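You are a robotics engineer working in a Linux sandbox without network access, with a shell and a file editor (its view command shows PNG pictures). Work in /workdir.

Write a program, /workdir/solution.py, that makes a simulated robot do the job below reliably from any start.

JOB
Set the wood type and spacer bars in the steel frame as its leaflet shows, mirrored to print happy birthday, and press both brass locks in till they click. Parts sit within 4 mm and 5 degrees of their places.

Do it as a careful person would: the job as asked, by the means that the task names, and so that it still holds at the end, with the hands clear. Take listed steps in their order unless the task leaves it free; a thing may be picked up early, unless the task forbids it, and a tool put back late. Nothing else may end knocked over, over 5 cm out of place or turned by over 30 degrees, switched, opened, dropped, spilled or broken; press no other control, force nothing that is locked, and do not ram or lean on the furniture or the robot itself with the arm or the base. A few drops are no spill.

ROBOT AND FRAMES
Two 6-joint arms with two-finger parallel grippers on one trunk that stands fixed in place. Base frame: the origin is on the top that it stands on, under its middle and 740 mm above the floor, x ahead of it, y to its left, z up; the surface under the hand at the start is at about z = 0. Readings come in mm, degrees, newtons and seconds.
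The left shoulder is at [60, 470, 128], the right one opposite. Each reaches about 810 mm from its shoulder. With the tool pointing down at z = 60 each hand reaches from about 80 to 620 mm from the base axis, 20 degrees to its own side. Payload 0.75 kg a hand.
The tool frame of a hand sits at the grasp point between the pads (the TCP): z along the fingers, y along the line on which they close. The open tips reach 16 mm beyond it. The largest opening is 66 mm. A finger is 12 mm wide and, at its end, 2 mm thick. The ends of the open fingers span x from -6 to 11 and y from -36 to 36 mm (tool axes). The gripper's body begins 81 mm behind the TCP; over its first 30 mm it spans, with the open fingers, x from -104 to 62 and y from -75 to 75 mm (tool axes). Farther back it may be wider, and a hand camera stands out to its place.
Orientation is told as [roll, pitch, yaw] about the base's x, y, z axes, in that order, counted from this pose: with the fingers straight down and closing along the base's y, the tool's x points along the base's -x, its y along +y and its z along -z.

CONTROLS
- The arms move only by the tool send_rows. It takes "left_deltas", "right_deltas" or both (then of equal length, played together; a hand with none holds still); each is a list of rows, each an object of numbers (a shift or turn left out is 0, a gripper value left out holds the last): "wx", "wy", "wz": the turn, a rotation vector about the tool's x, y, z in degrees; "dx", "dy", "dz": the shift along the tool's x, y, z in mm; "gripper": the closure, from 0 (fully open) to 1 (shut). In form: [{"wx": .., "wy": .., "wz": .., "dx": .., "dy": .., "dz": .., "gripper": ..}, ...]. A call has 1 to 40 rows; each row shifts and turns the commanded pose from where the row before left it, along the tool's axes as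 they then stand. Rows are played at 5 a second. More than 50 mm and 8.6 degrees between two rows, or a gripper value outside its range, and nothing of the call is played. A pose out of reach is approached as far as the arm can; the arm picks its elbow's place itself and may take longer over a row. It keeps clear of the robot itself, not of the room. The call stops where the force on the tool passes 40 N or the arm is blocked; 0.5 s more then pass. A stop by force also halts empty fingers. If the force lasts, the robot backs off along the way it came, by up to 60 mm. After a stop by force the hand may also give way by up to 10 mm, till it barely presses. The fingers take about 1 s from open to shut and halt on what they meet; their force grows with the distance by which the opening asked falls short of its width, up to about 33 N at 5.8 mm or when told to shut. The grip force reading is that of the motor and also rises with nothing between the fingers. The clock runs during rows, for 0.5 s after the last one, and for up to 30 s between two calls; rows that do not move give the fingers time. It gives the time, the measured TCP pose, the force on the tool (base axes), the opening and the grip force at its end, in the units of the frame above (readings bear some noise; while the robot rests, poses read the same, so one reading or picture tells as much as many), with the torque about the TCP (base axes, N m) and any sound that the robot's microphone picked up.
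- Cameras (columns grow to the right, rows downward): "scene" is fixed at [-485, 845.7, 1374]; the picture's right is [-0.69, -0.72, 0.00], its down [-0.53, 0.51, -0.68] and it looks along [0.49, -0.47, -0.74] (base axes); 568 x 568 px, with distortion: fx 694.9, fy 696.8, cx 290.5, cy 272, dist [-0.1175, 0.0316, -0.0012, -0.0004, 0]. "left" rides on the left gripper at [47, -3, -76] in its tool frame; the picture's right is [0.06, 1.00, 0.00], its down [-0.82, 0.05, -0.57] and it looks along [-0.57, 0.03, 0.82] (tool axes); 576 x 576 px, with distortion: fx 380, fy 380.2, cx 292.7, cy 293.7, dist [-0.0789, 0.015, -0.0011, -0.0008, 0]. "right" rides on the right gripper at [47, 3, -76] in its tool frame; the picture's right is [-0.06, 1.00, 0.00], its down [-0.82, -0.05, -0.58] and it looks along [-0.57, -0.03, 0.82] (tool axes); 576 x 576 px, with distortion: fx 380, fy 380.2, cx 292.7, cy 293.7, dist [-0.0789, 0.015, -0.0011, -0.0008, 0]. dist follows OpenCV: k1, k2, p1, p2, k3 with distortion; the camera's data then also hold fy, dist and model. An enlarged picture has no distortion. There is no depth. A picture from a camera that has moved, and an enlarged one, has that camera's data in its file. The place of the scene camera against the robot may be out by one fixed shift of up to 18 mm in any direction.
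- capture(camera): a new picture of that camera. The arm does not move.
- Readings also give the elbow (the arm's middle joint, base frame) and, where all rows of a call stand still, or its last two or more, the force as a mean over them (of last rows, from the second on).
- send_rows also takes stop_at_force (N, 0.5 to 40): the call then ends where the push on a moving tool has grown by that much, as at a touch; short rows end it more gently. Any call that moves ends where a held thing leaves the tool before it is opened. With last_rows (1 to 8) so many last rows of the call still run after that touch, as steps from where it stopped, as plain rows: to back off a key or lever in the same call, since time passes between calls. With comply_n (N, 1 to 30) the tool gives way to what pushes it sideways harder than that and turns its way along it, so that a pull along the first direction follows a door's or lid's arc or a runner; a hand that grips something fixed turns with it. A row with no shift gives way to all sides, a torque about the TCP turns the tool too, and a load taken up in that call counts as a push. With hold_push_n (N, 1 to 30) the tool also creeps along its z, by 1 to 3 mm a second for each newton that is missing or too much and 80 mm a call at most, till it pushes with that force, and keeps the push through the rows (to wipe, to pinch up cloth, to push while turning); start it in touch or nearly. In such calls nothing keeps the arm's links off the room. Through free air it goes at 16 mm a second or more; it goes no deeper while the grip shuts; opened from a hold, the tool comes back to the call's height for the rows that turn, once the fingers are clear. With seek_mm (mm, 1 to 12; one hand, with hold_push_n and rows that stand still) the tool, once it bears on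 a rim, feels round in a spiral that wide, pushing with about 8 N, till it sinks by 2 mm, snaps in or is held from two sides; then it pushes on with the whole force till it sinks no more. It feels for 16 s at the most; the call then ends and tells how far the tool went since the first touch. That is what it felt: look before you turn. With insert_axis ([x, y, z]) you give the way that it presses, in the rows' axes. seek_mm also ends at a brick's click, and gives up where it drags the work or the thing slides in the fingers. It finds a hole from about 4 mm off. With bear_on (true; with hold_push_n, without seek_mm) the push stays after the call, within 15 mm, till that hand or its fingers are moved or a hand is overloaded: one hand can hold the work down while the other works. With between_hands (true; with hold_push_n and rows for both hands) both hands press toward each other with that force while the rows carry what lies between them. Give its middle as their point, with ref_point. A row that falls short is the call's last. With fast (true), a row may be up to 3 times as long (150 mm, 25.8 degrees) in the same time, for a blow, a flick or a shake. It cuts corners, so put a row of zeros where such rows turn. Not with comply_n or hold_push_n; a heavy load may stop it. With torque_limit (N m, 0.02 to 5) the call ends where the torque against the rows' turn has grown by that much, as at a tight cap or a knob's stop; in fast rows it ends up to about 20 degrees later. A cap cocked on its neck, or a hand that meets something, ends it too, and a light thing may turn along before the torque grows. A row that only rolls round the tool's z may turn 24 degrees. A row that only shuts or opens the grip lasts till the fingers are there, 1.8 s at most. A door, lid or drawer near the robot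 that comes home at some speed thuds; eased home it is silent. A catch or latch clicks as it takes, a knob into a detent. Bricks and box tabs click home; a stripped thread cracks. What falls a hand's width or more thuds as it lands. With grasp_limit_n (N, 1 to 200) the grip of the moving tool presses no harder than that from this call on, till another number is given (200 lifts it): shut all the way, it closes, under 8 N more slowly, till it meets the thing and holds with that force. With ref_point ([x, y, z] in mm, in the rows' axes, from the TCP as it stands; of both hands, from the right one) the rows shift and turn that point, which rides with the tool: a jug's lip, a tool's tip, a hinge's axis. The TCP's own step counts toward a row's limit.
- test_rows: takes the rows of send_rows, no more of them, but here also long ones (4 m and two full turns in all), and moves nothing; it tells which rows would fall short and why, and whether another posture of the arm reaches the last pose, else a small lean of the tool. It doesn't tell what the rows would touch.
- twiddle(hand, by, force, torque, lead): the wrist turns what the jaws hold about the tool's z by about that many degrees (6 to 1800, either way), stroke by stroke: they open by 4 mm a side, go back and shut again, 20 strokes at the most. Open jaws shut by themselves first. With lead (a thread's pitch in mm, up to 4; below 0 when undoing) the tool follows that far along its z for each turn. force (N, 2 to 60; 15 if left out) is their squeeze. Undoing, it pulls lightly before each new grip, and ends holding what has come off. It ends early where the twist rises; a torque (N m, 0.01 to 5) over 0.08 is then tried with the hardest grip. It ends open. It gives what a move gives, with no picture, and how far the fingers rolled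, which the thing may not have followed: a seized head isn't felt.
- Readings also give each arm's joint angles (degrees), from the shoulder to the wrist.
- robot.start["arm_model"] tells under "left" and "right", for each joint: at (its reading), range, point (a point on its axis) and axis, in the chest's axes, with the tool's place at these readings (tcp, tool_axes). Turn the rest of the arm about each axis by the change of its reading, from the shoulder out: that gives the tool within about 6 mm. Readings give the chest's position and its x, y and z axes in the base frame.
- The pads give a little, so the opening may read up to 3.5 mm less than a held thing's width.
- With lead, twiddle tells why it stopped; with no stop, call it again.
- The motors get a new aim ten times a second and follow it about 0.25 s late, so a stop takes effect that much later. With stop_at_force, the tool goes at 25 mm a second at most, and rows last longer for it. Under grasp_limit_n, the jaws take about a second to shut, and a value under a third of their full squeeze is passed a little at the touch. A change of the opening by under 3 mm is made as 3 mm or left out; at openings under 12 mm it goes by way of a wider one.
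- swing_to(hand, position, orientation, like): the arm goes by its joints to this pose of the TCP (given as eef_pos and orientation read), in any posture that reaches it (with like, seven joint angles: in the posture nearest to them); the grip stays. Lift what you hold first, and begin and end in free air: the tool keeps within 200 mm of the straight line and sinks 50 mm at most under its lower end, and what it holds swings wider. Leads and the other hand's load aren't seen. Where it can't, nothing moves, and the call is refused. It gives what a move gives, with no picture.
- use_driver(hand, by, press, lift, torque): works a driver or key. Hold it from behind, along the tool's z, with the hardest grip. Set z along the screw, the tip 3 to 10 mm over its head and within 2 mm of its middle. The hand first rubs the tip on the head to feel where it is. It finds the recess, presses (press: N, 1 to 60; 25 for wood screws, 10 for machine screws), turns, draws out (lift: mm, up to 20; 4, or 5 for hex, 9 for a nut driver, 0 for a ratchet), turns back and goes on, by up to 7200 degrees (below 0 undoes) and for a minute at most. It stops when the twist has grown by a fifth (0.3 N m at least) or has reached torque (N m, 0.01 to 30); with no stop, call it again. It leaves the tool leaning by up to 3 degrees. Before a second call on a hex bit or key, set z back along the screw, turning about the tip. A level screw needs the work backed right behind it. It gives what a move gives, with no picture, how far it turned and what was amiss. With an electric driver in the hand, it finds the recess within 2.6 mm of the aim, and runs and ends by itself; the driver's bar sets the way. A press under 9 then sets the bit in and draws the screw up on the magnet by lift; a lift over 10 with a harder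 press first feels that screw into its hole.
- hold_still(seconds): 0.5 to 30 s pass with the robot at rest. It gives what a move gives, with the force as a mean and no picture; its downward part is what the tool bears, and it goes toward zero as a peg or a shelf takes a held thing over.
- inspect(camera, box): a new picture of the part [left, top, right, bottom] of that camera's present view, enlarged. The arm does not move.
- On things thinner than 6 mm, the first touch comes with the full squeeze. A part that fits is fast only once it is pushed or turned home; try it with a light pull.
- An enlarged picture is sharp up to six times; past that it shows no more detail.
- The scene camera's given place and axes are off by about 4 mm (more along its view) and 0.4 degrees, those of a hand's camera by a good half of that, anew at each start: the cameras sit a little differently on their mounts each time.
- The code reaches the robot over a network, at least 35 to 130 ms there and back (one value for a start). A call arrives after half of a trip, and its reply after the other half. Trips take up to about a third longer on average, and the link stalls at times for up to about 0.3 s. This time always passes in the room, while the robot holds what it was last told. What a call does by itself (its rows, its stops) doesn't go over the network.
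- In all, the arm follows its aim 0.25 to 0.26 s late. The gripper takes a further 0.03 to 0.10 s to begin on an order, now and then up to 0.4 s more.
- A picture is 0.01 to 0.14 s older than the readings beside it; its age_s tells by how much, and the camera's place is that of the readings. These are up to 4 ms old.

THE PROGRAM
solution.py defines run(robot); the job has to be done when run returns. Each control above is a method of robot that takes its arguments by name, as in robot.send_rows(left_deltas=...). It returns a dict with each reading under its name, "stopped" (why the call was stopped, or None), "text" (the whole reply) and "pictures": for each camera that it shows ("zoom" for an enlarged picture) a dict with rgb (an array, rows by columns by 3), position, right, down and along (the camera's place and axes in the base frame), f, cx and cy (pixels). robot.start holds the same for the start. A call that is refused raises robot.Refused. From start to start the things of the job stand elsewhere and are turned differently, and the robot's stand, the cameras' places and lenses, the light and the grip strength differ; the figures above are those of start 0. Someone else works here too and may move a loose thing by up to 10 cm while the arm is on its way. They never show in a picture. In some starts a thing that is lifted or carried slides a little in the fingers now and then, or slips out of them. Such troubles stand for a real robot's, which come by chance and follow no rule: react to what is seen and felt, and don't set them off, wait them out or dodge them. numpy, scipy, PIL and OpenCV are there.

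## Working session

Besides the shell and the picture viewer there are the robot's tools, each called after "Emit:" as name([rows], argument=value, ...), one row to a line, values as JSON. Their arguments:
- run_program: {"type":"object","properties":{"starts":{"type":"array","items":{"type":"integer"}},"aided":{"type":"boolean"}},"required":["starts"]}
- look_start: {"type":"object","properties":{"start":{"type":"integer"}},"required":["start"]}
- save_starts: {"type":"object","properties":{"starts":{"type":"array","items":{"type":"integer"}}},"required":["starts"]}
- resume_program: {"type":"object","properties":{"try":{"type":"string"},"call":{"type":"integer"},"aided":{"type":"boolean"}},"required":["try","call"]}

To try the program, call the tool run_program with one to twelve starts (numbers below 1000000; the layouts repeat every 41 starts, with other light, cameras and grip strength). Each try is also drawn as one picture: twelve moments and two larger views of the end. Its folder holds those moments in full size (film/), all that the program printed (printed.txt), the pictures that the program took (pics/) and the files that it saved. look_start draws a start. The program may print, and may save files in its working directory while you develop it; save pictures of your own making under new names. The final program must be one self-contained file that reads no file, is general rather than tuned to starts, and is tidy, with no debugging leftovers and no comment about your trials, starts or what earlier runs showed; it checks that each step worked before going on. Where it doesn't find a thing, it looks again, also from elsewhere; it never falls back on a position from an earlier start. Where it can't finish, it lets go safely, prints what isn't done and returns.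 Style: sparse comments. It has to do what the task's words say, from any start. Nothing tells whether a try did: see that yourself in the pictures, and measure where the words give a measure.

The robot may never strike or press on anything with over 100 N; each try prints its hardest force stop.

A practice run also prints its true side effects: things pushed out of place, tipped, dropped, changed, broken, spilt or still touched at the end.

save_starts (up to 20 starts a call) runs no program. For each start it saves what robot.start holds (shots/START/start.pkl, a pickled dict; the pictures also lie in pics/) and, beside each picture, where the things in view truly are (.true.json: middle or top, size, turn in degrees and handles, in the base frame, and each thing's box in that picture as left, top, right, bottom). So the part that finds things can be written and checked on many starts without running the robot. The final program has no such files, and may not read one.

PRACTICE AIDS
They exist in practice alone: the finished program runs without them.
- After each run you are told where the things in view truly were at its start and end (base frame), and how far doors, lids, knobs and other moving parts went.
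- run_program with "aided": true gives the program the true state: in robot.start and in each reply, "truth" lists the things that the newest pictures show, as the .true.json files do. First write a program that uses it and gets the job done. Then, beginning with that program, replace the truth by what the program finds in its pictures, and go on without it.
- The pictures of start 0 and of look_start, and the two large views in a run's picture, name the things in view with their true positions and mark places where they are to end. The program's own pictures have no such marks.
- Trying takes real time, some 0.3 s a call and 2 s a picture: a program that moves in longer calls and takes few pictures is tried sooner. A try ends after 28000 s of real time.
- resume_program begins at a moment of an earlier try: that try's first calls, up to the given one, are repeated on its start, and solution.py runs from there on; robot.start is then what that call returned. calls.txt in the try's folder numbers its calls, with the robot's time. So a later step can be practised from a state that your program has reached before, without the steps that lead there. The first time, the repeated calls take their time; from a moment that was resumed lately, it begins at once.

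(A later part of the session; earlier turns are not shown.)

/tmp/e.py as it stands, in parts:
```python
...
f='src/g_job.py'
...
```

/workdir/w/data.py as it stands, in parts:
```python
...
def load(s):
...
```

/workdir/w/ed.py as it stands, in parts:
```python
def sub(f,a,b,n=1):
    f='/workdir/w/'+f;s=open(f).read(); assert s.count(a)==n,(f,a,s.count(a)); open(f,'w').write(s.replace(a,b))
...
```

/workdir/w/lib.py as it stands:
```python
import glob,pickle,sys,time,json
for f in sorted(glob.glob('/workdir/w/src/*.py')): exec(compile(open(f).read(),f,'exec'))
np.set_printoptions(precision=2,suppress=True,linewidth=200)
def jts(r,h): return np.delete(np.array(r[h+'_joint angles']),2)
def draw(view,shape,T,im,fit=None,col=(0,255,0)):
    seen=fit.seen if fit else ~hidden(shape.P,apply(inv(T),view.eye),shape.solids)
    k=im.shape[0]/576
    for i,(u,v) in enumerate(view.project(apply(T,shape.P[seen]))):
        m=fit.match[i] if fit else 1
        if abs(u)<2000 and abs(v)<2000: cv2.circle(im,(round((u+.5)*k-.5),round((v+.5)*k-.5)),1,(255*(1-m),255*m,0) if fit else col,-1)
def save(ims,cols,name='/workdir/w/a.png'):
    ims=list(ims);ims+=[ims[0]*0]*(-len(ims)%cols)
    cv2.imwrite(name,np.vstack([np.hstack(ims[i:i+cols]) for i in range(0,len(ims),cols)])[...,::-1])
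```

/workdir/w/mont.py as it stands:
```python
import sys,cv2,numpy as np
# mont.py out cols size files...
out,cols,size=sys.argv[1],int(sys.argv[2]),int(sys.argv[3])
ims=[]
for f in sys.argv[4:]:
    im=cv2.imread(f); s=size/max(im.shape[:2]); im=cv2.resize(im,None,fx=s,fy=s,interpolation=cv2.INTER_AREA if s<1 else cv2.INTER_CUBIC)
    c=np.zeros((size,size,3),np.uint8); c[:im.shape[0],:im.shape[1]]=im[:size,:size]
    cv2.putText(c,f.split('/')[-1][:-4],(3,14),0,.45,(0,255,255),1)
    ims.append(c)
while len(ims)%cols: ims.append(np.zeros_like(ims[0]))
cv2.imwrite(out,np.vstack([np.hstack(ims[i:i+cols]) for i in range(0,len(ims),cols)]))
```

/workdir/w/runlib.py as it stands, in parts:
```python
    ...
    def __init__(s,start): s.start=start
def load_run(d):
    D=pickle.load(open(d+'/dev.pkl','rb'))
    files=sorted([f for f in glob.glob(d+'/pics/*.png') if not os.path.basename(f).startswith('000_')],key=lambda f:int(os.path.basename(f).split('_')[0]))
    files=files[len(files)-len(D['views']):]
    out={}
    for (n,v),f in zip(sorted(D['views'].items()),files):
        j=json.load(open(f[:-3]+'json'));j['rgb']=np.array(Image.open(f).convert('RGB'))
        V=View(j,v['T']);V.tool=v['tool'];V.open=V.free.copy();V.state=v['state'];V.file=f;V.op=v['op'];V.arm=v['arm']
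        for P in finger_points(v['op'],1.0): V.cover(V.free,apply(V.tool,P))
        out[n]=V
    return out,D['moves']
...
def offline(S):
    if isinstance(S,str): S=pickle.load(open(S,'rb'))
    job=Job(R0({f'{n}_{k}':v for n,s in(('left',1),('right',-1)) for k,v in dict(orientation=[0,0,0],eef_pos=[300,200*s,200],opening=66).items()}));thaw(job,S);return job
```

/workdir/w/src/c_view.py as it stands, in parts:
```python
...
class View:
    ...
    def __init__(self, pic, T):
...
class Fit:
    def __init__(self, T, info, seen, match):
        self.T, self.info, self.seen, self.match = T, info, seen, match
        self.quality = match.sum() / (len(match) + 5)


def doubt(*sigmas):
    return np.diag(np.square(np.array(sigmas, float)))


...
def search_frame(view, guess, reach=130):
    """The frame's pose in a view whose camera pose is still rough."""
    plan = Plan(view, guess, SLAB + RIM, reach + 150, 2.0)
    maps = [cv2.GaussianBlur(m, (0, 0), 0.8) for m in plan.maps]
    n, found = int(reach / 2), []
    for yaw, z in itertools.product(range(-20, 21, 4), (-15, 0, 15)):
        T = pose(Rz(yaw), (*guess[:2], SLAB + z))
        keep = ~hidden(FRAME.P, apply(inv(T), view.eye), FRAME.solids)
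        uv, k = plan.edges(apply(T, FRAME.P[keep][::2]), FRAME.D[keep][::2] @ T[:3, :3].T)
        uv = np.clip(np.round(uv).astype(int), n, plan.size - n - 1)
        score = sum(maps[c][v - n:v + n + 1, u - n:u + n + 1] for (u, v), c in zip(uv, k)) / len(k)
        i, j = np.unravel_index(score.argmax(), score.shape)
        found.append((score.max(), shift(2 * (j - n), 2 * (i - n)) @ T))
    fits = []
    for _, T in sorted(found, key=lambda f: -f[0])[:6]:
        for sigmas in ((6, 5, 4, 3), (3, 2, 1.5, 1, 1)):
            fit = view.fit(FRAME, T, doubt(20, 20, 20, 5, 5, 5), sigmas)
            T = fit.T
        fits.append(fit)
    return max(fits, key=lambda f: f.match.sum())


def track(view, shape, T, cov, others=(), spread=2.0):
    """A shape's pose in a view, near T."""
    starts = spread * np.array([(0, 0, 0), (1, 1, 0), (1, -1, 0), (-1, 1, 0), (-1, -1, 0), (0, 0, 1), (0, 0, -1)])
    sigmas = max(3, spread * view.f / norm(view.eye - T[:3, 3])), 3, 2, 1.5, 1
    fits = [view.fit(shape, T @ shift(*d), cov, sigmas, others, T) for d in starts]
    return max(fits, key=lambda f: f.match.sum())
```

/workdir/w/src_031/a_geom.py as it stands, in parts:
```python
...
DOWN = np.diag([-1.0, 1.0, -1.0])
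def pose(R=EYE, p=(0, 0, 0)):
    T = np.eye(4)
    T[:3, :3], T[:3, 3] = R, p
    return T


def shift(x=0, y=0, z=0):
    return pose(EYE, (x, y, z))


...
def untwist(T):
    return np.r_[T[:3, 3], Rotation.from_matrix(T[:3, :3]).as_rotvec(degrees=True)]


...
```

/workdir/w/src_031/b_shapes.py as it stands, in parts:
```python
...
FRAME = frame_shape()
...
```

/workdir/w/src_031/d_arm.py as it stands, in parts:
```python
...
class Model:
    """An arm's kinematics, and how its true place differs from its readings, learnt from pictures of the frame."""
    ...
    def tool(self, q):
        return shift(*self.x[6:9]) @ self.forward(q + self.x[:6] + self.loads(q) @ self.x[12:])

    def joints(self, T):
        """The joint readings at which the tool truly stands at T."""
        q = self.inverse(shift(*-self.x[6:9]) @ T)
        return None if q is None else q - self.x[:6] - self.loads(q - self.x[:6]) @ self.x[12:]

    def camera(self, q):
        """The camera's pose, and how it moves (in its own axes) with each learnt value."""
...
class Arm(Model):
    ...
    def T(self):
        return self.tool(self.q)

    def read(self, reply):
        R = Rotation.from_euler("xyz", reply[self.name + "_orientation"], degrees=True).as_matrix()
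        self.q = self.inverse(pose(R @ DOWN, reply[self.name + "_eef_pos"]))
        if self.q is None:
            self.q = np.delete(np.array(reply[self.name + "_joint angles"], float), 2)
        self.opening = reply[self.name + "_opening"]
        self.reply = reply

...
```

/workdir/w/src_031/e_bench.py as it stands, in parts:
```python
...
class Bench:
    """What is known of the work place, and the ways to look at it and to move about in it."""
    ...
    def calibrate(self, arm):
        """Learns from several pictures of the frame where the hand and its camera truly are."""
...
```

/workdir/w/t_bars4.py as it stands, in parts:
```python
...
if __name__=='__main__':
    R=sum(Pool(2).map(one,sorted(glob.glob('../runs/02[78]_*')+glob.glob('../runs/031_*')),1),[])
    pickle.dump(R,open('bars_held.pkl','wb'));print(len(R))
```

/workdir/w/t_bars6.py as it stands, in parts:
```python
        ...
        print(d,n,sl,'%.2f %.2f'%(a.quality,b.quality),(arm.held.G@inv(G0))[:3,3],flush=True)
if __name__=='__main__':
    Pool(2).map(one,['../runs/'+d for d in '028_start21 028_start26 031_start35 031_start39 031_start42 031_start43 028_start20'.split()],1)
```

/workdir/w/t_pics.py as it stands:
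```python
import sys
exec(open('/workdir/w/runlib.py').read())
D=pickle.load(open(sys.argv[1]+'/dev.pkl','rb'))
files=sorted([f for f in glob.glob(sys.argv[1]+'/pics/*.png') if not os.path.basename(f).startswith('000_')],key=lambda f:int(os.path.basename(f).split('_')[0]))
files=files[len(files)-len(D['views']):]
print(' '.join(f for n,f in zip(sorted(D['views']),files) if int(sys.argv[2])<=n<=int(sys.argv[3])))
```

```bash
cd /workdir/w; cat > last.sh <<'E'
r=$1; shift
python3 mont.py /tmp/m.png 4 400 $(for s in "$@"; do ls ../runs/${r}_start$s/pics/*.png | sort -t/ -k5 -n | tail -1; done)
E
sh last.sh 032 59 64 71 74 79 67 61 62 81 93 77 119; cat ../runs/032_start81/log.txt; ls ../runs/032_start81/pics/*.png; awk '/== step 5/{f=1} f' ../runs/032_start74/log.txt | cut -c1-170 | head -70
```

```text
Traceback (most recent call last):
  File "solution.py", line 2073, in run
    job.explore();print('frame',untwist(job.frame));print('slab',np.array(job.slab),[desc(t) for t in job.things],'cpu %.0f'%time.process_time())
    ~~~~~~~~~~~^^
  File "solution.py", line 1213, in explore
    self.calibrate(arm)
    ~~~~~~~~~~~~~~^^^^^
  File "solution.py", line 1132, in calibrate
    raise Failure("the frame's pictures disagree")
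<run_path>.Failure: the frame's pictures disagree
../runs/032_start81/pics/000_left.png
../runs/032_start81/pics/000_right.png
../runs/032_start81/pics/000_scene.png
../runs/032_start81/pics/004_left.png
../runs/032_start81/pics/006_left.png
../runs/032_start81/pics/009_left.png
../runs/032_start81/pics/011_left.png
../runs/032_start81/pics/014_left.png
../runs/032_start81/pics/018_right.png
../runs/032_start81/pics/021_right.png
../runs/032_start81/pics/023_right.png
../runs/032_start81/pics/026_right.png
../runs/032_start81/pics/028_right.png
== step 5 call 164 t 389.5 cpu 86
  [166] inspect H_@[552, -278, 11] 145/53 -> B_@[550, -281, 11] 157/63 whole 1.00
  [172] pick right True open 32.8/34.0 tilt 31 q [ 18.  18.  99.  15.  32. 161.] rest [ 299.1 -192.5   19.5]
  [179] inspect B_@[299, -193, 20] 157/0 -> R_@[299, -196, 19] 150/60 whole 1.00
  [183] pick right True open 32.8/34.0 tilt 35 q [ 31.  -4. 131.  50.  40.  92.] rest [ 299.1 -192.5   19. ]
  [190] inspect R@[299, -193, 19] 150/0 -> R@[296, -193, 19] 223/89 whole 1.00
  [198] inspect H_@[184, 420, 12] 144/35 -> B_@[183, 421, 10] 109/42 whole 0.92
Trying again: something is in the hand's way
== step 5 call 211 t 495.7 cpu 99
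  [225] inspect B_@[183, 421, 10] 109/42 -> B_@[184, 421, 10] 128/51 whole 1.00
  [234] pick left False open 56.2/34.0 tilt 15 q [ 26. -25. 144.  -3.  75. -10.] rest [224.1 182.5  19.5]
  [239] inspect H_@[454, 386, 20] 51/4 -> None
  [243] inspect flower_@[515, 378, 23] 45/10 -> None
  [250] inspect B_@[184, 421, 10] 128/51 -> P_@[184, 421, 11] 124/50 whole 0.91
Trying again: something is in the hand's way
== step 5 call 261 t 563.2 cpu 127
  [265] inspect lock_@[484, -96, 16] 202/0 -> lock_@[485, -99, 15] 279/47 whole 1.00
  [270] inspect bar@[274, 406, 17] 207/8 -> None
  [272] inspect flower_@[451, 386, 23] 43/3 -> None
  [274] inspect flower_@[451, 386, 23] 43/3 -> None
  [277] inspect bar_@[444, -368, 18] 365/3 -> bar@[443, -370, 17] 576/88 whole 1.00
  [280] inspect bar@[424, 190, 16] 506/118 -> bar@[424, 190, 18] 579/129 whole 1.00
  [313] inspect lock_@[468, -145, 15] 240/15 -> lock_@[466, -144, 15] 274/40 whole 1.00
  [361] inspect H_@[183, 421, 11] 129/40 -> P_@[184, 422, 10] 116/46 whole 0.93
Trying again: something is in the hand's way
== step 5 call 375 t 820.0 cpu 244
  [386] inspect P_@[184, 422, 10] 116/46 -> B_@[184, 422, 11] 131/52 whole 1.00
Trying again: something is in the hand's way
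== step 5 call 413 t 845.1 cpu 257
  [423] inspect I_@[209, 392, 22] 58/19 -> None
  [495] inspect B_@[184, 422, 11] 131/52 -> P_@[184, 421, 11] 119/48 whole 0.93
  [518] pick left False open 56.2/34.0 tilt 16 q [ 28. -24. 144.  -4.  76.  -9.] rest [224.1 182.5  19. ]
  [521] inspect lock_@[202, 363, 14] 41/9 -> None
  [524] inspect lock@[281, 92, 20] 42/0 -> None
  [527] inspect lock_@[485, -97, 15] 197/6 -> lock_@[484, -99, 15] 285/45 whole 1.00
  [644] inspect H_@[181, 422, 11] 128/30 -> P_@[183, 420, 11] 118/47 whole 0.91
Trying again: something is in the hand's way
== step 5 call 698 t 1071.2 cpu 372
  [718] inspect P_@[183, 420, 11] 118/47 -> B_@[183, 420, 11] 130/52 whole 1.00
  [843] inspect B_@[183, 420, 11] 130/52 -> P_@[182, 419, 12] 122/19 whole 1.00
  [854] pick left False open 56.2/34.0 tilt 31 q [ 29. -11. 138.  -4.  84.  -6.] rest [224.1 182.5  19. ]
  [857] inspect lock@[355, 381, 20] 71/0 -> bar_@[376, 404, 13] 267/0 whole 0.97
  [978] inspect H_@[180, 421, 11] 124/31 -> P_@[182, 420, 10] 111/42 whole 0.91
  [1187] inspect P_@[182, 420, 10] 111/42 -> Y_@[183, 420, 11] 121/48 whole 1.00
  [1382] inspect Y_@[183, 420, 11] 121/48 -> B_@[182, 420, 10] 111/45 whole 0.89
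  [1469] inspect lock@[399, 74, 20] 74/0 -> None
  [1599] inspect H_@[181, 419, 11] 136/39 -> Y_@[182, 420, 10] 116/44 whole 0.91
  [1822] inspect Y_@[182, 420, 10] 116/44 -> B_@[182, 420, 11] 118/47 whole 1.00
  [1945] inspect B_@[182, 420, 11] 118/47 -> B_@[182, 420, 10] 112/37 whole 0.89
  [2032] inspect lock@[281, 92, 20] 47/0 -> None
  [2038] inspect lock_@[199, 325, 18] 84/31 -> None
  [2113] inspect H_@[181, 420, 11] 130/43 -> P_@[182, 419, 11] 123/49 whole 0.91
  [2336] inspect P_@[182, 419, 11] 123/49 -> Y_@[182, 420, 11] 124/50 whole 1.00
  [2531] inspect Y_@[182, 420, 11] 124/50 -> B_@[182, 420, 10] 107/38 whole 0.89
  [2620] inspect bar@[324, 409, 7] 214/13 -> None
  [2725] inspect H_@[182, 419, 12] 131/17 -> P_@[182, 419, 11] 120/48 whole 0.91
  [2950] inspect P_@[182, 419, 11] 120/48 -> Y_@[183, 420, 10] 121/48 whole 1.00
  [3145] inspect Y_@[183, 420, 10] 121/48 -> P_@[183, 419, 10] 125/50 whole 0.89
  [3259] sight F [321.2  -2.8   9.2   0.1  -0.   -0.3] None
      meas P True [-10.5   0.2  -0.1] q0.70 
  [3259] stray_in P None
  [3262] sight F [321.2  -2.3   8.    0.    0.5  -0.3] None
      meas P True [-11.2   0.1   0.4] q0.73 
  [3262] stray_in P None
Traceback (most recent call last):
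  File "solution.py", line 2084, in run
    try: job.work();job.withdraw();print('DONE t',spy.t,job.shortcomings())
         ~~~~~~~~^^
  File "solution.py", line 1963, in work
    self.advance()
```

View /tmp/m.png

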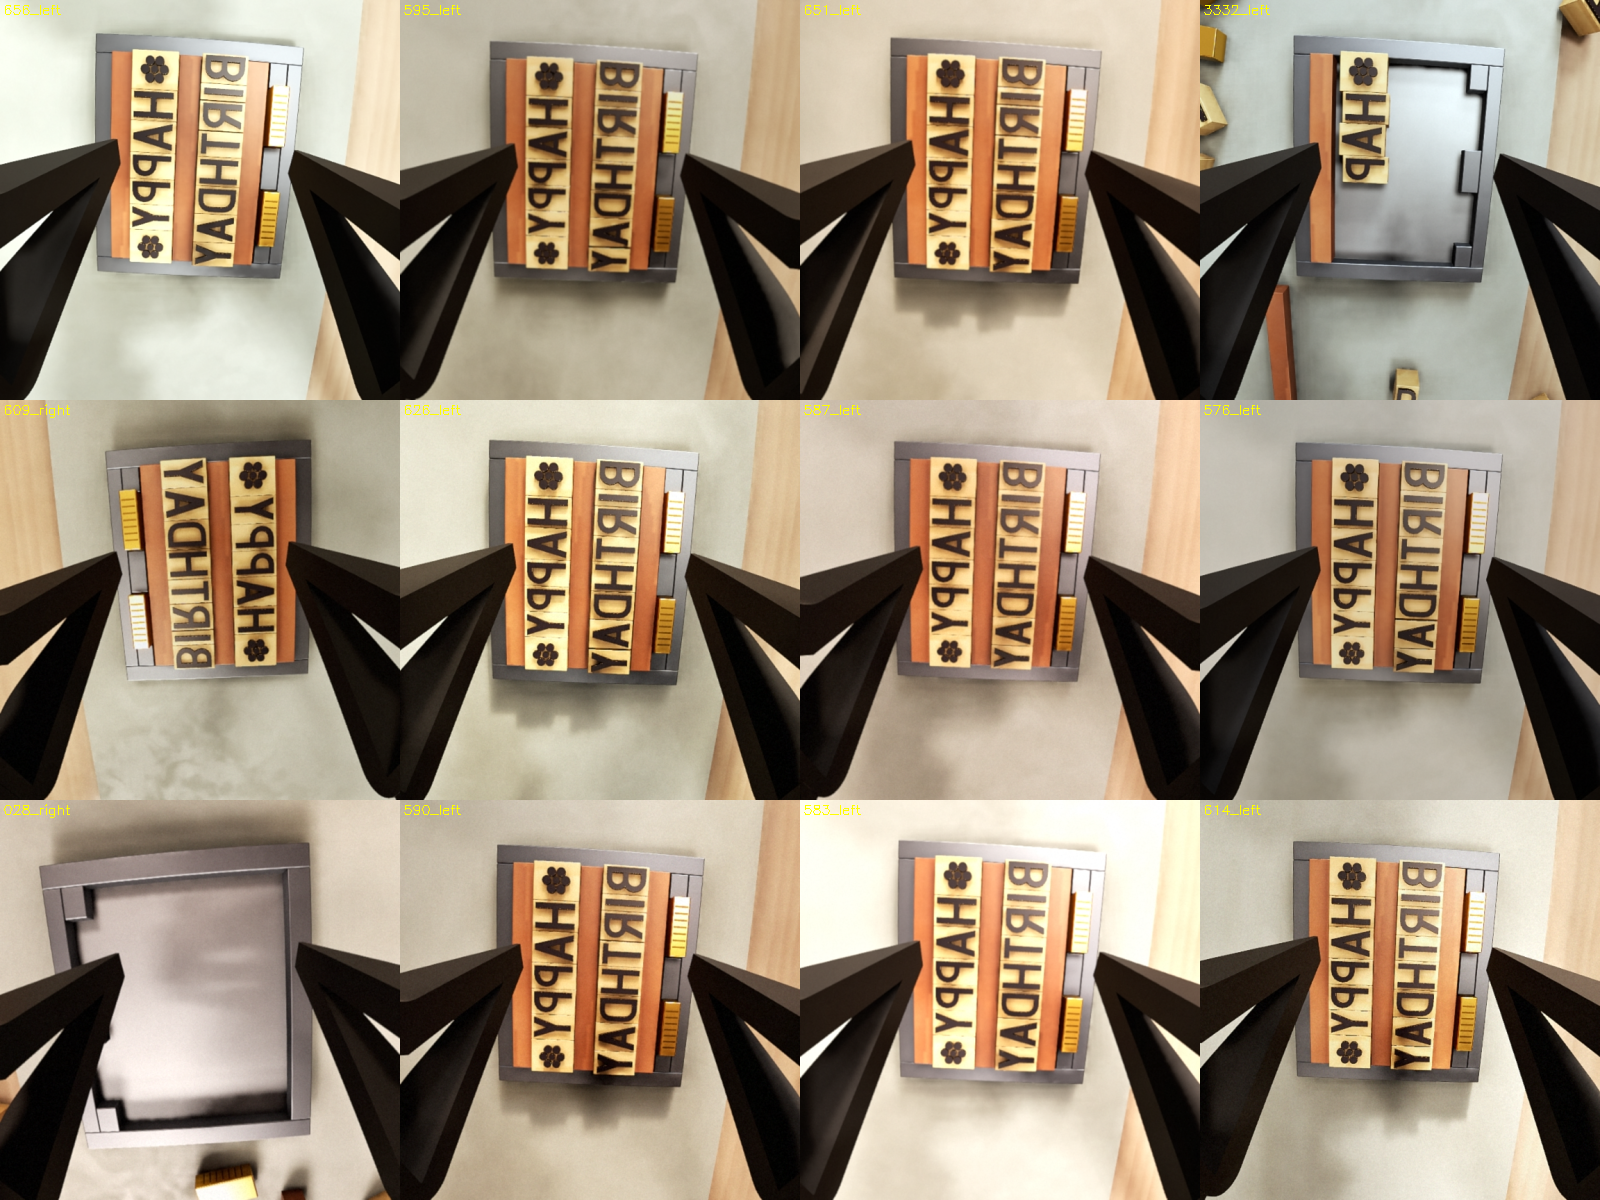

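```bash
cd /workdir/w; cat > /tmp/t.py <<'E'
exec(open('runlib.py').read())
V,_=load_run('../runs/032_start81');ims=[]
for n,v in V.items():
    job=offline(v.state);F=job.frame if job.frame is not None else shift(300,0,9)
    a=search_frame(v,F[:2,3],130 if len(ims)%5==0 else 40);b=track(v, FRAME, F, doubt(9, 9, 9, 3, 3, 3), spread=3.0)
    print(n,v.arm,'search %.2f %d'%(a.quality,len(a.match)),untwist(a.T),'track %.2f %d'%(b.quality,len(b.match)),untwist(b.T))
    im=v.rgb.copy();draw(v,FRAME,F,im,col=(0,0,255));f=max(a,b,key=lambda f:f.match.sum());draw(v,FRAME,f.T,im,f);ims.append(cv2.resize(im,(400,400),interpolation=cv2.INTER_AREA))
save(ims,5)
E
python3 /tmp/t.py
```

```text
3 left search 0.75 294 [330.45 -58.78  13.12  -0.85  -4.47  -1.58] track 0.05 468 [302.35   0.4    2.41   0.08   0.18  -0.37]
5 left search 0.66 467 [332.02 -53.96   7.03   0.36   0.88  -1.51] track 0.64 458 [332.14 -53.87   7.31   0.5    1.01  -1.57]
7 left search 0.46 309 [339.8  -53.92 -11.12   0.13  -0.83  -1.54] track 0.71 219 [327.45 -60.33   9.3   -0.45  -0.25  -1.76]
9 left search 0.46 386 [334.04 -58.32   0.67   2.53  -0.8   -1.05] track 0.71 360 [331.42 -60.43   8.67   0.66  -0.86  -1.52]
11 left search 0.73 408 [331.17 -59.93   9.32   0.41  -0.09  -1.61] track 0.73 406 [331.17 -59.92   9.32   0.41  -0.08  -1.61]
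14 right search 0.72 428 [322.38 -51.46  13.1    0.59   1.89   1.03] track 0.52 455 [323.65 -52.92   6.76  -2.9    2.5    0.3 ]
16 right search 0.71 457 [325.08 -59.8    8.67  -0.77  -1.21  -1.37] track 0.67 457 [325.24 -60.76   8.69  -0.59  -0.34  -1.34]
18 right search 0.57 298 [339.43 -61.88  -5.11   0.11   0.04  -1.6 ] track 0.71 226 [331.21 -58.29   8.4    0.2    0.53  -1.48]
20 right search 0.46 380 [320.84 -60.39  11.82  -0.23  -1.83  -0.05] track 0.39 384 [326.05 -61.35   9.86   0.66   1.14  -1.09]
22 right search 0.42 411 [318.59 -63.27   9.25   0.53   1.27  -1.1 ] track 0.41 406 [331.06 -59.96  14.06   0.64   0.85  -0.91]
```

View /workdir/w/a.png

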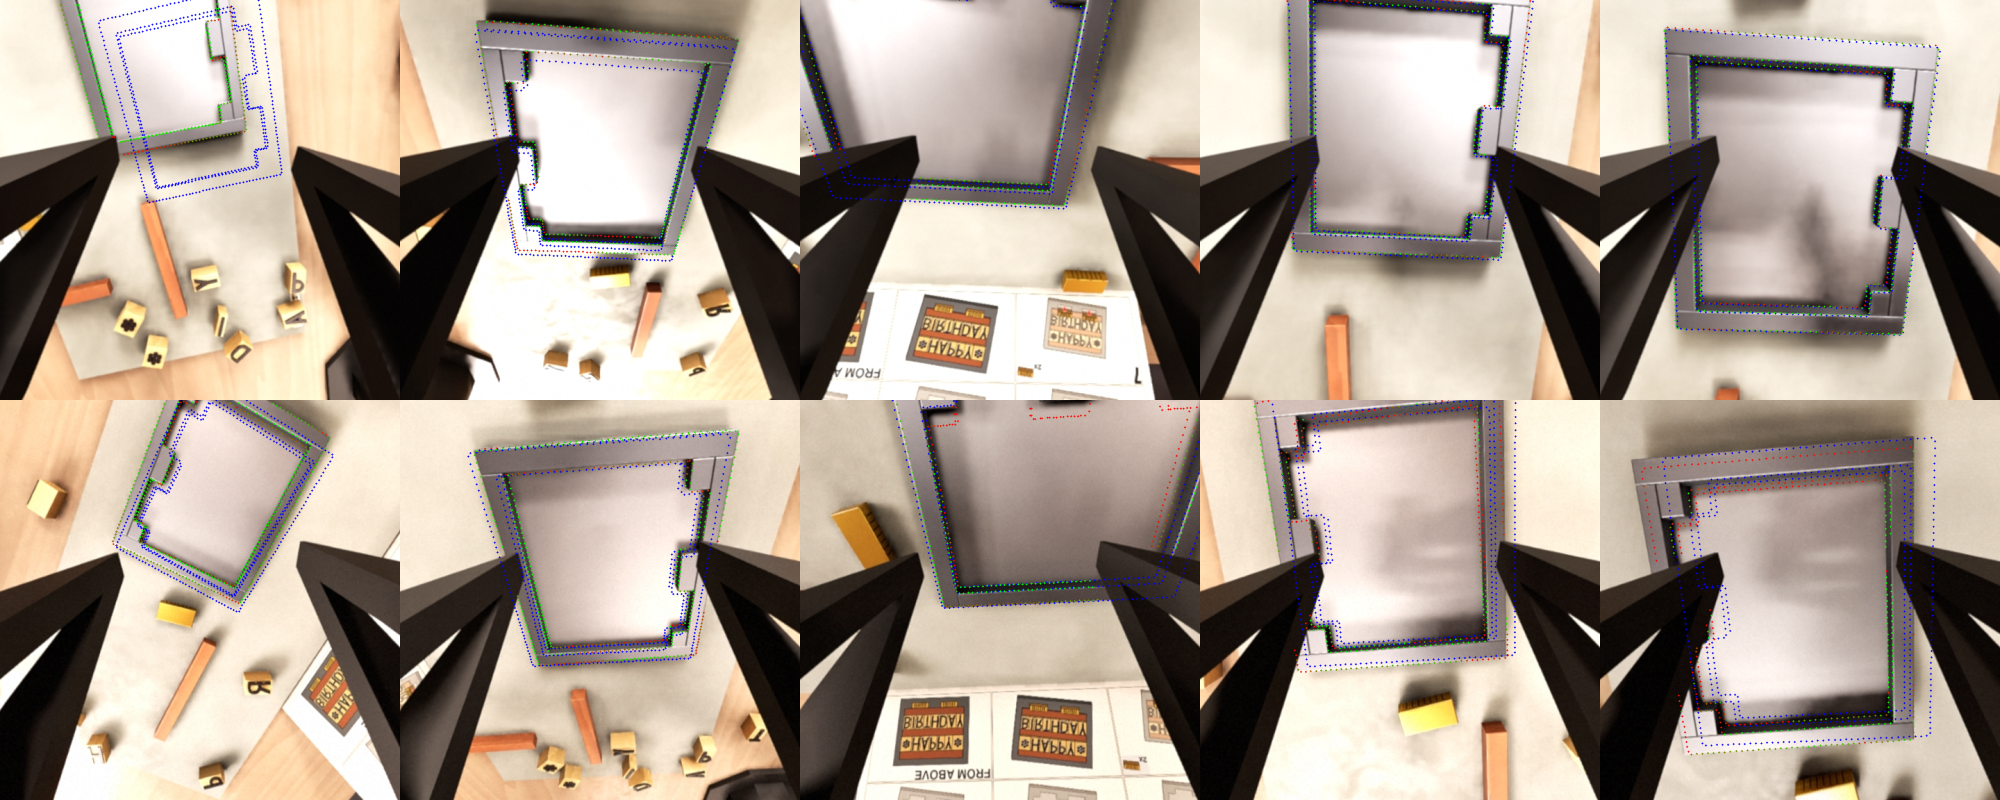

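```bash
cd /workdir/w; cat > t_cal2.py <<'E'
exec(open('runlib.py').read())
from multiprocessing import Pool
def one(d):
    D=pickle.load(open(d+'/dev.pkl','rb'));ns=sorted(D['views'])
    V,_=load_run(d);last=offline(V[ns[min(len(ns)-1,30)]].state)
    job=offline(V[ns[0]].state);job.frame=None;it=iter(ns);log=[]
    for arm in job.arms:
        Model.__init__(arm,arm.side)
        def view(arm=arm):
            v=copy.copy(V[next(it)]);assert v.arm==arm.name
            arm.q=v.state['arms'][arm.side<0]['q'];v.T=arm.camera(arm.q)[0];v.tool=v.T@inv(arm.mount);return v
        arm.view=view
    job.look=lambda arm,*a:arm.view();job.travel=lambda *a:None
    try:
        for arm in job.arms: job.calibrate(arm)
        job.align()
    except Exception as e: return d,repr(e)
    out=[]
    for arm,old in zip(job.arms,last.arms):
        r=np.array([untwist(inv(arm.camera(q)[0])@(job.frame@inv(job.frame)@C)) for q,C,w in arm.sightings])
        dev=max(norm(arm.tool(q)[:3,3]-old.tool(q)[:3,3]) for q in [s[0] for s in arm.sightings]+[arm.joints(pose(DOWN,(x,arm.side*y,30))) for x,y in((480,330),(130,250))])
        res=[]
        for q,C,w in arm.sightings:
            e=untwist(inv(arm.camera(q)[0])@job.M@C);res.append(e@w@e)
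        out.append((len(r),round(float(dev),1),int(max(res))))
    return d,out
al=Bench.align
def align(self):
    F=self.frame;al(self);self.M=self.frame@inv(F)
Bench.align=align
if __name__=='__main__':
    for d,o in Pool(2).imap(one,sorted(glob.glob('../runs/02[78]_*')+glob.glob('../runs/03[12]_*'))): print(d[8:],o,end=' | ',flush=True)
E
sed -i 's/^def load_run(d):/def load_run(d,upto=None):/; s/    for (n,v),f in zip(sorted(D\[.views.\].items()),files):/    for (n,v),f in list(zip(sorted(D["views"].items()),files))[:upto]:/' runlib.py; sed -i 's/V,_=load_run(d);last/V,_=load_run(d,31);last/' t_cal2.py; time python3 t_cal2.py
cat > /tmp/e.py <<'E'
exec(open('ed.py').read())
sub('src/c_view.py','''        self.quality = match.sum() / (len(match) + 5)
''','''        self.quality, self.score = match.sum() / (len(match) + 5), (match - 0.35).sum()
''')
sub('src/c_view.py','key=lambda f: f.match.sum())','key=lambda f: f.score)',2)
sub('src/e_bench.py','key=lambda f: f.match.sum())','key=lambda f: f.score)')
E
python3 /tmp/e.py; echo; echo NEW; time python3 t_cal2.py
```

```text
027_start10 [(5, 0.0, 6), (5, 0.0, 2)] | 027_start12 [(5, 0.0, 3), (5, 0.0, 1)] | 027_start14 [(5, 0.0, 2), (5, 0.0, 7)] | 027_start4 [(5, 0.0, 3), (5, 0.0, 2)] | 027_start44 [(5, 0.0, 7), (5, 0.0, 1)] | 027_start46 [(5, 0.0, 6), (5, 0.0, 4)] | 027_start48 [(5, 0.0, 1), (5, 0.0, 1)] | 027_start50 [(5, 0.0, 4), (5, 0.0, 1)] | 027_start54 [(5, 0.0, 2), (5, 0.0, 3)] | 027_start6 [(5, 0.0, 4), (5, 0.0, 3)] | 027_start63 [(5, 0.0, 1), (5, 0.0, 0)] | 027_start8 [(5, 0.0, 2), (5, 0.0, 0)] | 028_start15 [(5, 0.0, 2), (5, 0.0, 1)] | 028_start17 [(5, 0.0, 1), (5, 0.0, 1)] | 028_start19 [(5, 0.0, 1), (5, 0.0, 2)] | 028_start20 [(5, 0.0, 6), (5, 0.0, 1)] | 028_start21 [(5, 0.0, 8), (5, 0.0, 13)] | 028_start24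 [(5, 0.0, 9), (5, 0.0, 0)] | 028_start26 [(5, 0.0, 1), (5, 0.0, 1)] | 028_start27 [(5, 0.0, 3), (5, 0.0, 1)] | 028_start28 [(5, 0.0, 3), (5, 0.0, 2)] | 028_start29 [(5, 0.0, 4), (5, 0.0, 0)] | 028_start57 [(5, 0.0, 7), (5, 0.0, 1)] | 028_start66 [(5, 0.0, 2), (5, 0.0, 0)] | 031_start31 [(5, 0.0, 7), (5, 0.0, 1)] | 031_start32 [(5, 0.0, 3), (5, 0.0, 1)] | 031_start34 [(5, 0.0, 3), (5, 0.0, 1)] | 031_start35 [(5, 0.0, 2), (5, 0.0, 3)] | 031_start36 [(5, 0.0, 4), (5, 0.0, 15)] | 031_start39 [(5, 0.0, 3), (5, 0.0, 1)] | 031_start40 [(5, 0.0, 1), (5, 0.0, 13)] | 031_start41 [(5, 0.0, 2), (5, 0.0, 1)] | 031_start42 [(5, 0.0, 1), (5, 0.0, 1)] | 031_start43 [(5, 0.0, 2), (5, 0.0, 0)] | 031_start52 [(5, 0.0, 2), (5, 0.0, 10)] | 031_start78 [(5, 0.0, 2), (5, 0.0, 0)] | 032_start119 [(5, 0.0, 3), (5, 0.0, 0)] | 032_start59 [(5, 0.0, 2), (5, 0.0, 2)] | 032_start61 [(5, 0.0, 1), (5, 0.0, 0)] | 032_start62 [(5, 0.0, 3), (5, 0.0, 1)] | 032_start64 [(5, 0.0, 8), (5, 0.0, 0)] | 032_start67 [(5, 0.0, 3), (5, 0.0, 2)] | 032_start71 [(5, 0.0, 0), (5, 0.0, 299)] | 032_start74 [(5, 0.0, 1), (5, 0.0, 1)] | 032_start77 [(5, 0.0, 2), (5, 0.0, 0)] | 032_start79 [(5, 0.0, 3), (5, 0.0, 3)] | 032_start81 Failure("the frame's pictures disagree") | 032_start93 [(5, 0.0, 12), (5, 0.0, 2)] | 
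NEW
027_start10 [(5, 0.7, 0), (5, 0.7, 2)] | 027_start12 [(5, 0.3, 3), (5, 0.3, 1)] | 027_start14 [(5, 0.0, 2), (5, 0.0, 7)] | 027_start4 [(5, 0.1, 3), (5, 0.0, 2)] | 027_start44 [(5, 1.3, 1), (5, 0.8, 1)] | 027_start46 [(5, 0.1, 6), (5, 0.1, 4)] | 027_start48 [(5, 1.3, 3), (5, 0.7, 1)] | 027_start50 [(5, 0.0, 4), (5, 0.0, 1)] | 027_start54 [(5, 0.0, 2), (5, 0.0, 3)] | 027_start6 [(5, 0.5, 2), (5, 0.6, 3)] | 027_start63 [(5, 0.0, 1), (5, 0.0, 0)] | 027_start8 [(5, 0.0, 2), (5, 0.0, 0)] | 028_start15 [(5, 0.0, 2), (5, 0.1, 1)] | 028_start17 [(5, 0.1, 1), (5, 0.0, 1)] | 028_start19 [(5, 0.0, 1), (5, 0.0, 2)] | 028_start20 [(5, 0.8, 1), (5, 0.8, 1)] | 028_start21 [(5, 3.5, 3), (5, 3.6, 1)] | 028_start24 [(5, 0.0, 9), (5, 0.0, 0)] | 028_start26 [(5, 0.1, 1), (5, 0.1, 1)] | 028_start27 [(5, 0.0, 3), (5, 0.0, 1)] | 028_start28 [(5, 0.1, 3), (5, 0.0, 2)] | 028_start29 [(5, 0.2, 4), (5, 0.2, 0)] | 028_start57 [(5, 0.0, 7), (5, 0.0, 1)] | 028_start66 [(5, 0.0, 2), (5, 0.0, 0)] | 031_start31 [(5, 1.0, 9), (5, 0.6, 1)] | 031_start32 [(5, 0.8, 1), (5, 1.1, 1)] | 031_start34 [(5, 0.6, 3), (5, 0.5, 1)] | 031_start35 [(5, 0.0, 2), (5, 0.0, 3)] | 031_start36 [(5, 2.3, 4), (5, 1.8, 0)] | 031_start39 [(5, 0.9, 1), (5, 0.8, 1)] | 031_start40 [(5, 0.1, 1), (5, 0.1, 13)] | 031_start41 [(5, 0.1, 2), (5, 0.1, 1)] | 031_start42 [(5, 0.0, 1), (5, 0.0, 0)] | 031_start43 [(5, 0.1, 2), (5, 0.1, 0)] | 031_start52 [(5, 2.6, 2), (5, 2.0, 0)] | 031_start78 [(5, 0.1, 2), (5, 0.1, 0)] | 032_start119 [(5, 0.0, 3), (5, 0.0, 0)] | 032_start59 [(5, 0.0, 2), (5, 0.0, 2)] | 032_start61 [(5, 0.0, 1), (5, 0.0, 0)] | 032_start62 [(5, 0.0, 3), (5, 0.0, 1)] | 032_start64 [(5, 0.0, 8), (5, 0.0, 0)] | 032_start67 [(5, 1.0, 3), (5, 0.7, 1)] | 032_start71 [(5, 0.2, 0), (5, 0.4, 0)] | 032_start74 [(5, 0.1, 1), (5, 0.1,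 1)] | 032_start77 [(5, 0.0, 1), (5, 0.0, 0)] | 032_start79 [(5, 1.9, 3), (5, 1.1, 3)] | 032_start81 [(5, 25.2, 1), (5, 34.3, 2)] | 032_start93 [(5, 1.4, 0), (5, 1.9, 2)] | 
real	2m47.481s
user	4m16.976s
sys	0m2.394s

real	2m5.963s
user	3m51.541s
sys	0m2.012s
```

```bash
cd /workdir/w; cat t_mv.py; python3 t_mv.py 032_start74 196 236 2>&1 | cut -c1-220; sed -n '195,236p' ../runs/032_start74/calls.txt | cut -c1-150; python3 mont.py /tmp/m.png 3 576 $(python3 t_pics.py 032_start74 196 250)
```

```text
import sys
exec(open('/workdir/w/runlib.py').read())
d,a,b=sys.argv[1],int(sys.argv[2]),int(sys.argv[3])
D=pickle.load(open(d+'/dev.pkl','rb'))
S=[v['state'] for n,v in sorted(D['views'].items()) if n<=b][-1]
job=offline(S)
np.set_printoptions(precision=1,suppress=True,linewidth=200)
for n,name,g0,a0,qs,q,touch,held in D['moves']:
    if a<=n<=b:
        arm=job.arms[name=='right']
        print(n,name,len(qs),'goal',arm.tool(qs[-1])[:3,3],'got',arm.tool(q)[:3,3],'q',q,'dq',q-qs[-1],touch,held)
print([desc(t) for t in job.things]); print(np.array(job.slab))
Traceback (most recent call last):
  File "/workdir/w/t_mv.py", line 4, in <module>
    D=pickle.load(open(d+'/dev.pkl','rb'))
                  ~~~~^^^^^^^^^^^^^^^^^^^
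FileNotFoundError: [Errno 2] No such file or directory: '032_start74/dev.pkl'
195 474.3 s test_rows
196 474.7 s test_rows
197 478.1 s send_rows
198 478.2 s capture
199 480.8 s test_rows
200 480.9 s test_rows
201 482.2 s test_rows
202 482.4 s test_rows
203 482.4 s test_rows
204 482.8 s test_rows
205 482.9 s test_rows
206 487.1 s send_rows
207 489.2 s send_rows
208 490.6 s send_rows
209 492.0 s send_rows
210 493.3 s send_rows
211 495.7 s send_rows
212 495.9 s test_rows
213 496.0 s test_rows
214 497.4 s test_rows
215 497.5 s test_rows
216 497.6 s test_rows
217 497.7 s test_rows
218 499.3 s test_rows
219 499.4 s test_rows
220 499.5 s test_rows
221 499.7 s test_rows
222 499.8 s test_rows
223 500.2 s test_rows
224 502.4 s send_rows
225 502.4 s capture
226 507.1 s test_rows
227 507.2 s test_rows
228 507.4 s test_rows
229 507.5 s test_rows
230 507.9 s test_rows
231 510.3 s send_rows
232 513.4 s send_rows
233 516.4 s send_rows
234 519.4 s send_rows
235 519.9 s test_rows
236 523.7 s send_rowsTraceback (most recent call last):
  File "/workdir/w/t_pics.py", line 3, in <module>
    D=pickle.load(open(sys.argv[1]+'/dev.pkl','rb'))
                  ~~~~^^^^^^^^^^^^^^^^^^^^^^^^^^^^^
FileNotFoundError: [Errno 2] No such file or directory: '032_start74/dev.pkl'
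Traceback (most recent call last):
  File "/workdir/w/mont.py", line 11, in <module>
    cv2.imwrite(out,np.vstack([np.hstack(ims[i:i+cols]) for i in range(0,len(ims),cols)]))
                    ~~~~~~~~~^^^^^^^^^^^^^^^^^^^^^^^^^^^^^^^^^^^^^^^^^^^^^^^^^^^^^^^^^^^^
ValueError: need at least one array to concatenate
```

View /tmp/m.png

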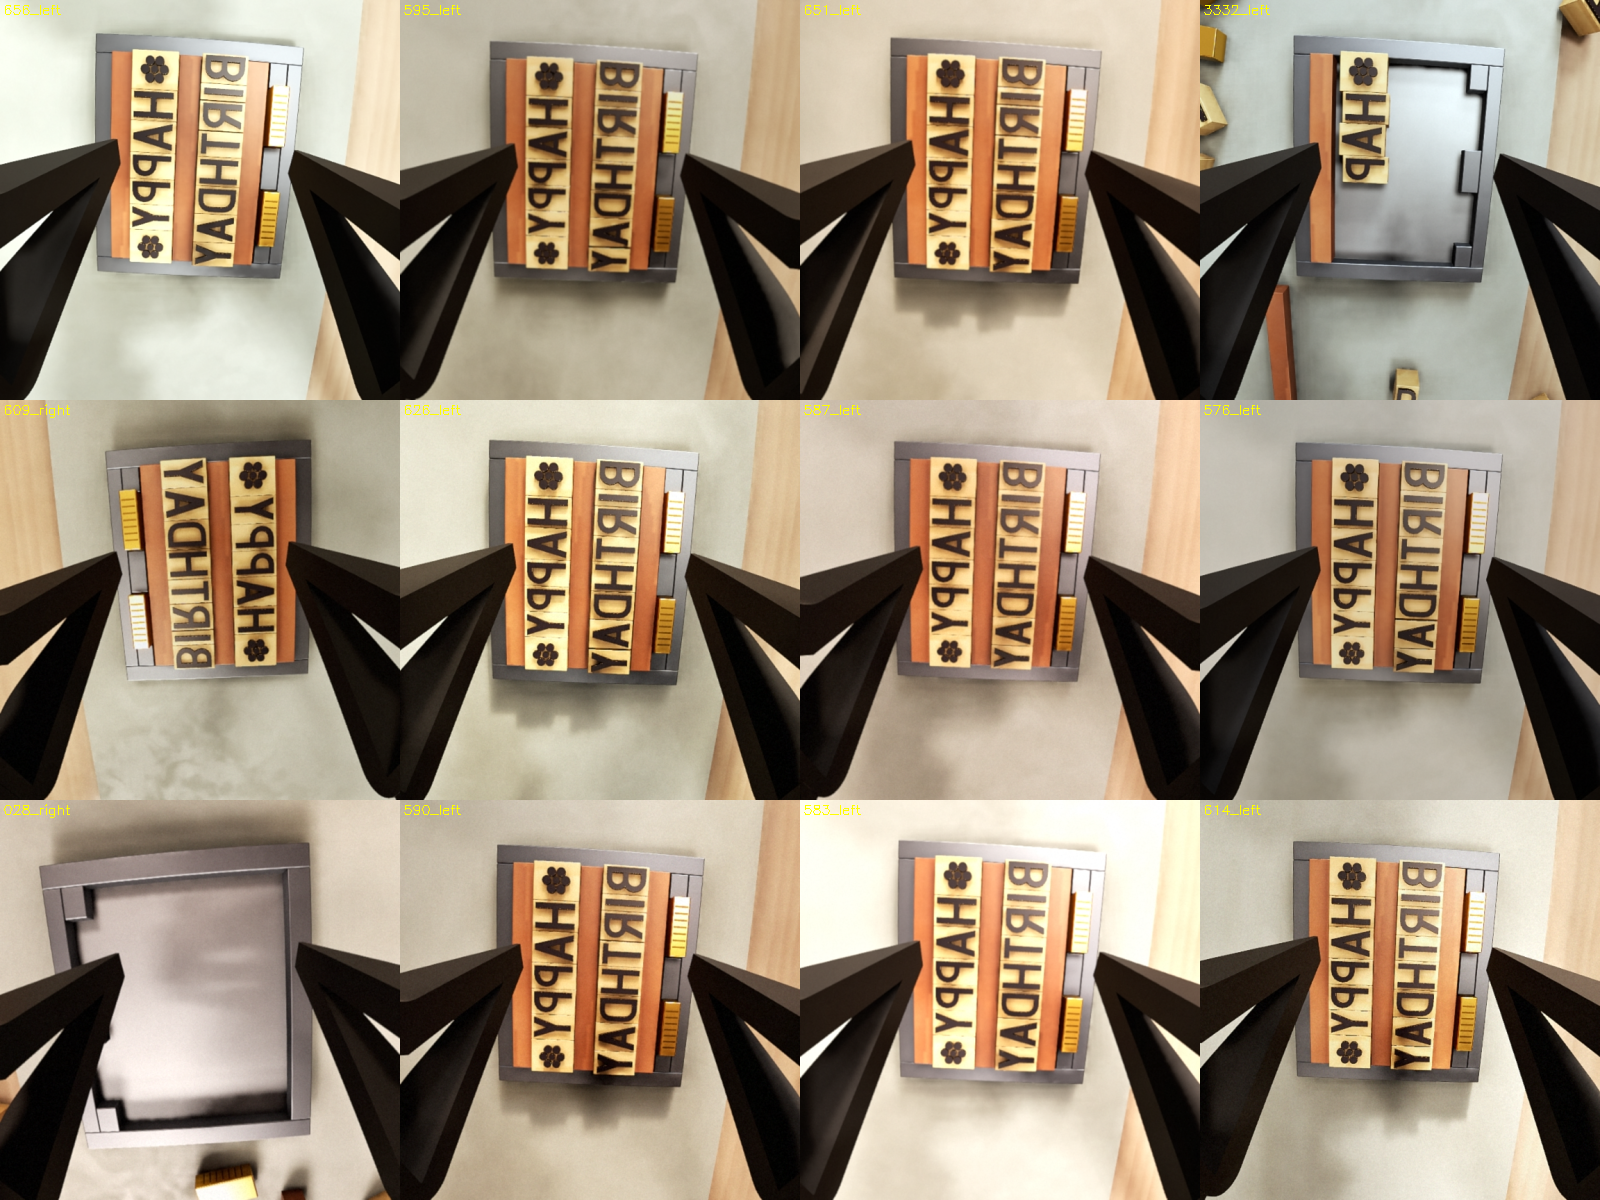

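```bash
cd /workdir/w; R=../runs/032_start74; python3 t_mv.py $R 196 262 2>&1 | cut -c1-420; python3 t_mv.py $R 846 856 2>&1 | cut -c1-160 | head -6; python3 mont.py /tmp/m2.png 2 576 $(python3 t_pics.py $R 196 226)
```

```text
197 left 11 goal [193.8 377.   75. ] got [194.9 376.5  74.9] q [ 49.2  -8.7 137.3 -12.5  79.5 160. ] dq [-0.   0.4 -0.3 -0.2  0.1 -0.2] False False
206 left 15 goal [190.2 415.4  82.1] got [191.4 415.7  81.5] q [ 28.9 -11.7 138.5  -5.1  82.6  -7.7] dq [-0.1  0.3 -0.1 -0.1 -0.1  0.2] False False
207 left 9 goal [190.2 415.4  39.1] got [189.7 415.1  51.6] q [ 29.2  -7.2 141.4  -5.   75.4  -7.2] dq [ 0.1 -2.1 -1.   0.2  3.2 -0.3] False False
208 left 1 goal [190.2 415.4  39.1] got [189.9 414.9  51. ] q [ 29.2  -7.1 141.4  -5.   75.3  -7.1] dq [ 0.1 -2.  -1.   0.2  3.1 -0.3] False False
209 left 1 goal [190.2 415.4  39.1] got [189.8 415.   50.9] q [ 29.2  -7.1 141.4  -5.   75.2  -7.1] dq [ 0.1 -2.  -0.9  0.2  3.  -0.3] False False
210 left 1 goal [190.2 415.4  39.1] got [189.6 415.1  50.9] q [ 29.2  -7.  141.4  -5.   75.3  -7.1] dq [ 0.2 -1.9 -0.9  0.2  3.1 -0.3] False False
211 left 6 goal [189.6 415.1  85. ] got [187.7 415.3  96.6] q [ 29.6 -13.6 137.2  -4.9  86.7  -8. ] dq [ 0.4 -1.3 -1.1 -0.   3.2 -0.1] False False
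224 left 5 goal [201.  393.2  80. ] got [197.4 395.   90.8] q [ 40.3 -10.7 135.8  -9.6  84.4 -16. ] dq [ 0.4 -1.5 -0.6  0.   3.  -0.3] False False
231 left 6 goal [189.  416.6  84.2] got [190.  416.5  85.6] q [ 26.2 -24.9 144.3  -3.2  75.1 -10.5] dq [-0.4 -0.2 -0.2  0.2  0.1 -0.1] False False
232 left 9 goal [189.  416.6  41.2] got [187.6 416.8  41.2] q [ 26.7 -18.1 149.5  -3.6  63.7  -9.5] dq [ 0.2 -0.   0.1  0.   0.2  0.1] False False
233 left 7 goal [189.  416.6  24.2] got [189.3 417.9  24.1] q [ 25.9 -14.6 150.9  -3.8  58.6  -9.6] dq [-0.6  0.1 -0.1  0.   0.1 -0.3] True False
234 left 8 goal [189.  416.6  84.2] got [189.7 417.4  84.9] q [ 26.1 -24.8 144.4  -3.3  75.  -10.5] dq [-0.4 -0.1 -0.1  0.   0.1 -0.1] False False
236 left 13 goal [453.2 353.5  90.4] got [455.2 352.5  90. ] q [ 24.5  19.8  92.4 -18.2  77.  120.5] dq [-0.1  0.3 -0.5  0.2 -0.1 -0.3] False False
238 left 9 goal [444.9 405.3 224.7] got [445.1 404.5 225.4] q [  0.4  -1.7  95.1  17.7  76.2 118.3] dq [ 0.2 -0.2  0.1 -0.1 -0.3 -0.1] False False
240 left 12 goal [482.2 379.3  93. ] got [482.1 378.7  92.7] q [ 13.8   7.7 109.7  -6.8  43.6  18.3] dq [ 0.1  0.1 -0.2  0.   0.3 -0.3] False False
242 left 13 goal [500.6 394.1 224.7] got [500.8 393.2 226.7] q [  3.4   6.5  84.8  13.9  73.5 137. ] dq [ 0.  -0.1 -0.1  0.2 -0.   0.1] False False
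249 left 13 goal [194.2 377.7  73.5] got [194.4 375.6  74. ] q [ 49.   -8.5 137.2 -12.1  79.3 160.1] dq [-0.   0.4 -0.5  0.4  0.3 -0. ] False False
257 left 15 goal [190.6 415.1  82.1] got [189.2 415.6  88.5] q [ 29.5 -11.9 137.7  -5.1  85.1  -5.9] dq [-0.  -1.2 -0.3  0.1  1.5  0.5] False False
258 left 10 goal [190.6 415.1  39.1] got [189.2 415.6  88.4] q [ 29.5 -11.9 137.7  -5.1  85.1  -5.9] dq [-0.  -8.1 -3.9  0.3 11.8 -0.5] False False
259 left 5 goal [190.6 415.1  39.1] got [189.1 415.7  88.4] q [ 29.5 -11.9 137.7  -5.1  85.1  -5.9] dq [-0.  -8.1 -3.9  0.3 11.8 -0.5] False False
260 left 5 goal [190.6 415.1  39.1] got [189.  415.8  88.3] q [ 29.5 -11.9 137.7  -5.1  85.   -5.9] dq [-0.  -8.2 -3.8  0.3 11.8 -0.5] False False
261 left 5 goal [190.6 415.1  39.1] got [188.9 415.8  88.2] q [ 29.5 -11.8 137.7  -5.1  85.1  -5.9] dq [-0.  -8.1 -3.8  0.3 11.8 -0.5] False False
['flower@[422, 374, 20] 276/110', 'R@[296, -193, 19] 223/89', 'A@[125, -198, 10] 222/89', 'H@[480, -43, 20] 222/89', 'T@[142, 259, 11] 188/75', 'B@[170, -137, 10] 178/43', 'D@[301, 216, 18] 171/68', 'I@[487, 10, 19] 169/68', 'Y@[341, 287, 20] 166/43', 'lock_@[468, -145, 15] 216/0', 'lock_@[484, -96, 16] 202/0', 'Y@[281, -297, 19] 145/43', 'bar@[424, 190, 16] 506/118', 'B_@[184, 421, 10] 128/51', 'bar_@[444, -368, 18]
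[ 189.1  527.1 -402.5  397.5]
850 left 10 goal [189.5 413.3  83.3] got [187.5 414.3  81.7] q [ 29.6 -10.6 138.3  -4.6  83.8  -5.4] dq [ 0.4  0.4  0.3 -0.2  0.   0.9] False False
851 left 9 goal [189.5 413.3  40.3] got [190.  414.8  41.8] q [ 28.9  -4.7 141.6  -4.8  73.6  -5.6] dq [-0.3 -0.5  0.  -0.2  0.2 -0.2] False False
852 left 1 goal [189.5 413.3  40.3] got [189.7 413.8  41.2] q [ 29.1  -4.4 141.5  -4.6  73.6  -5.4] dq [-0.2 -0.2 -0.  -0.   0.2 -0.1] False False
853 left 7 goal [189.5 413.3  23.3] got [188.8 415.2  25.1] q [ 29.4  -1.6 142.8  -5.2  69.6  -4.9] dq [ 0.2 -0.5  0.2 -0.5  0.4  0.1] True False
854 left 8 goal [189.5 413.3  83.3] got [189.3 413.   84.8] q [ 29.4 -11.2 137.8  -4.4  84.2  -6.2] dq [ 0.2 -0.2 -0.2  0.   0.4  0. ] False False
856 left 9 goal [373.3 371.7  94.3] got [372.  372.   94.5] q [ 19.   12.2 102.9  -3.6  84.5  -9.5] dq [ 0.1 -0.2  0.3 -0.1 -0.1 -0. ] False False
```

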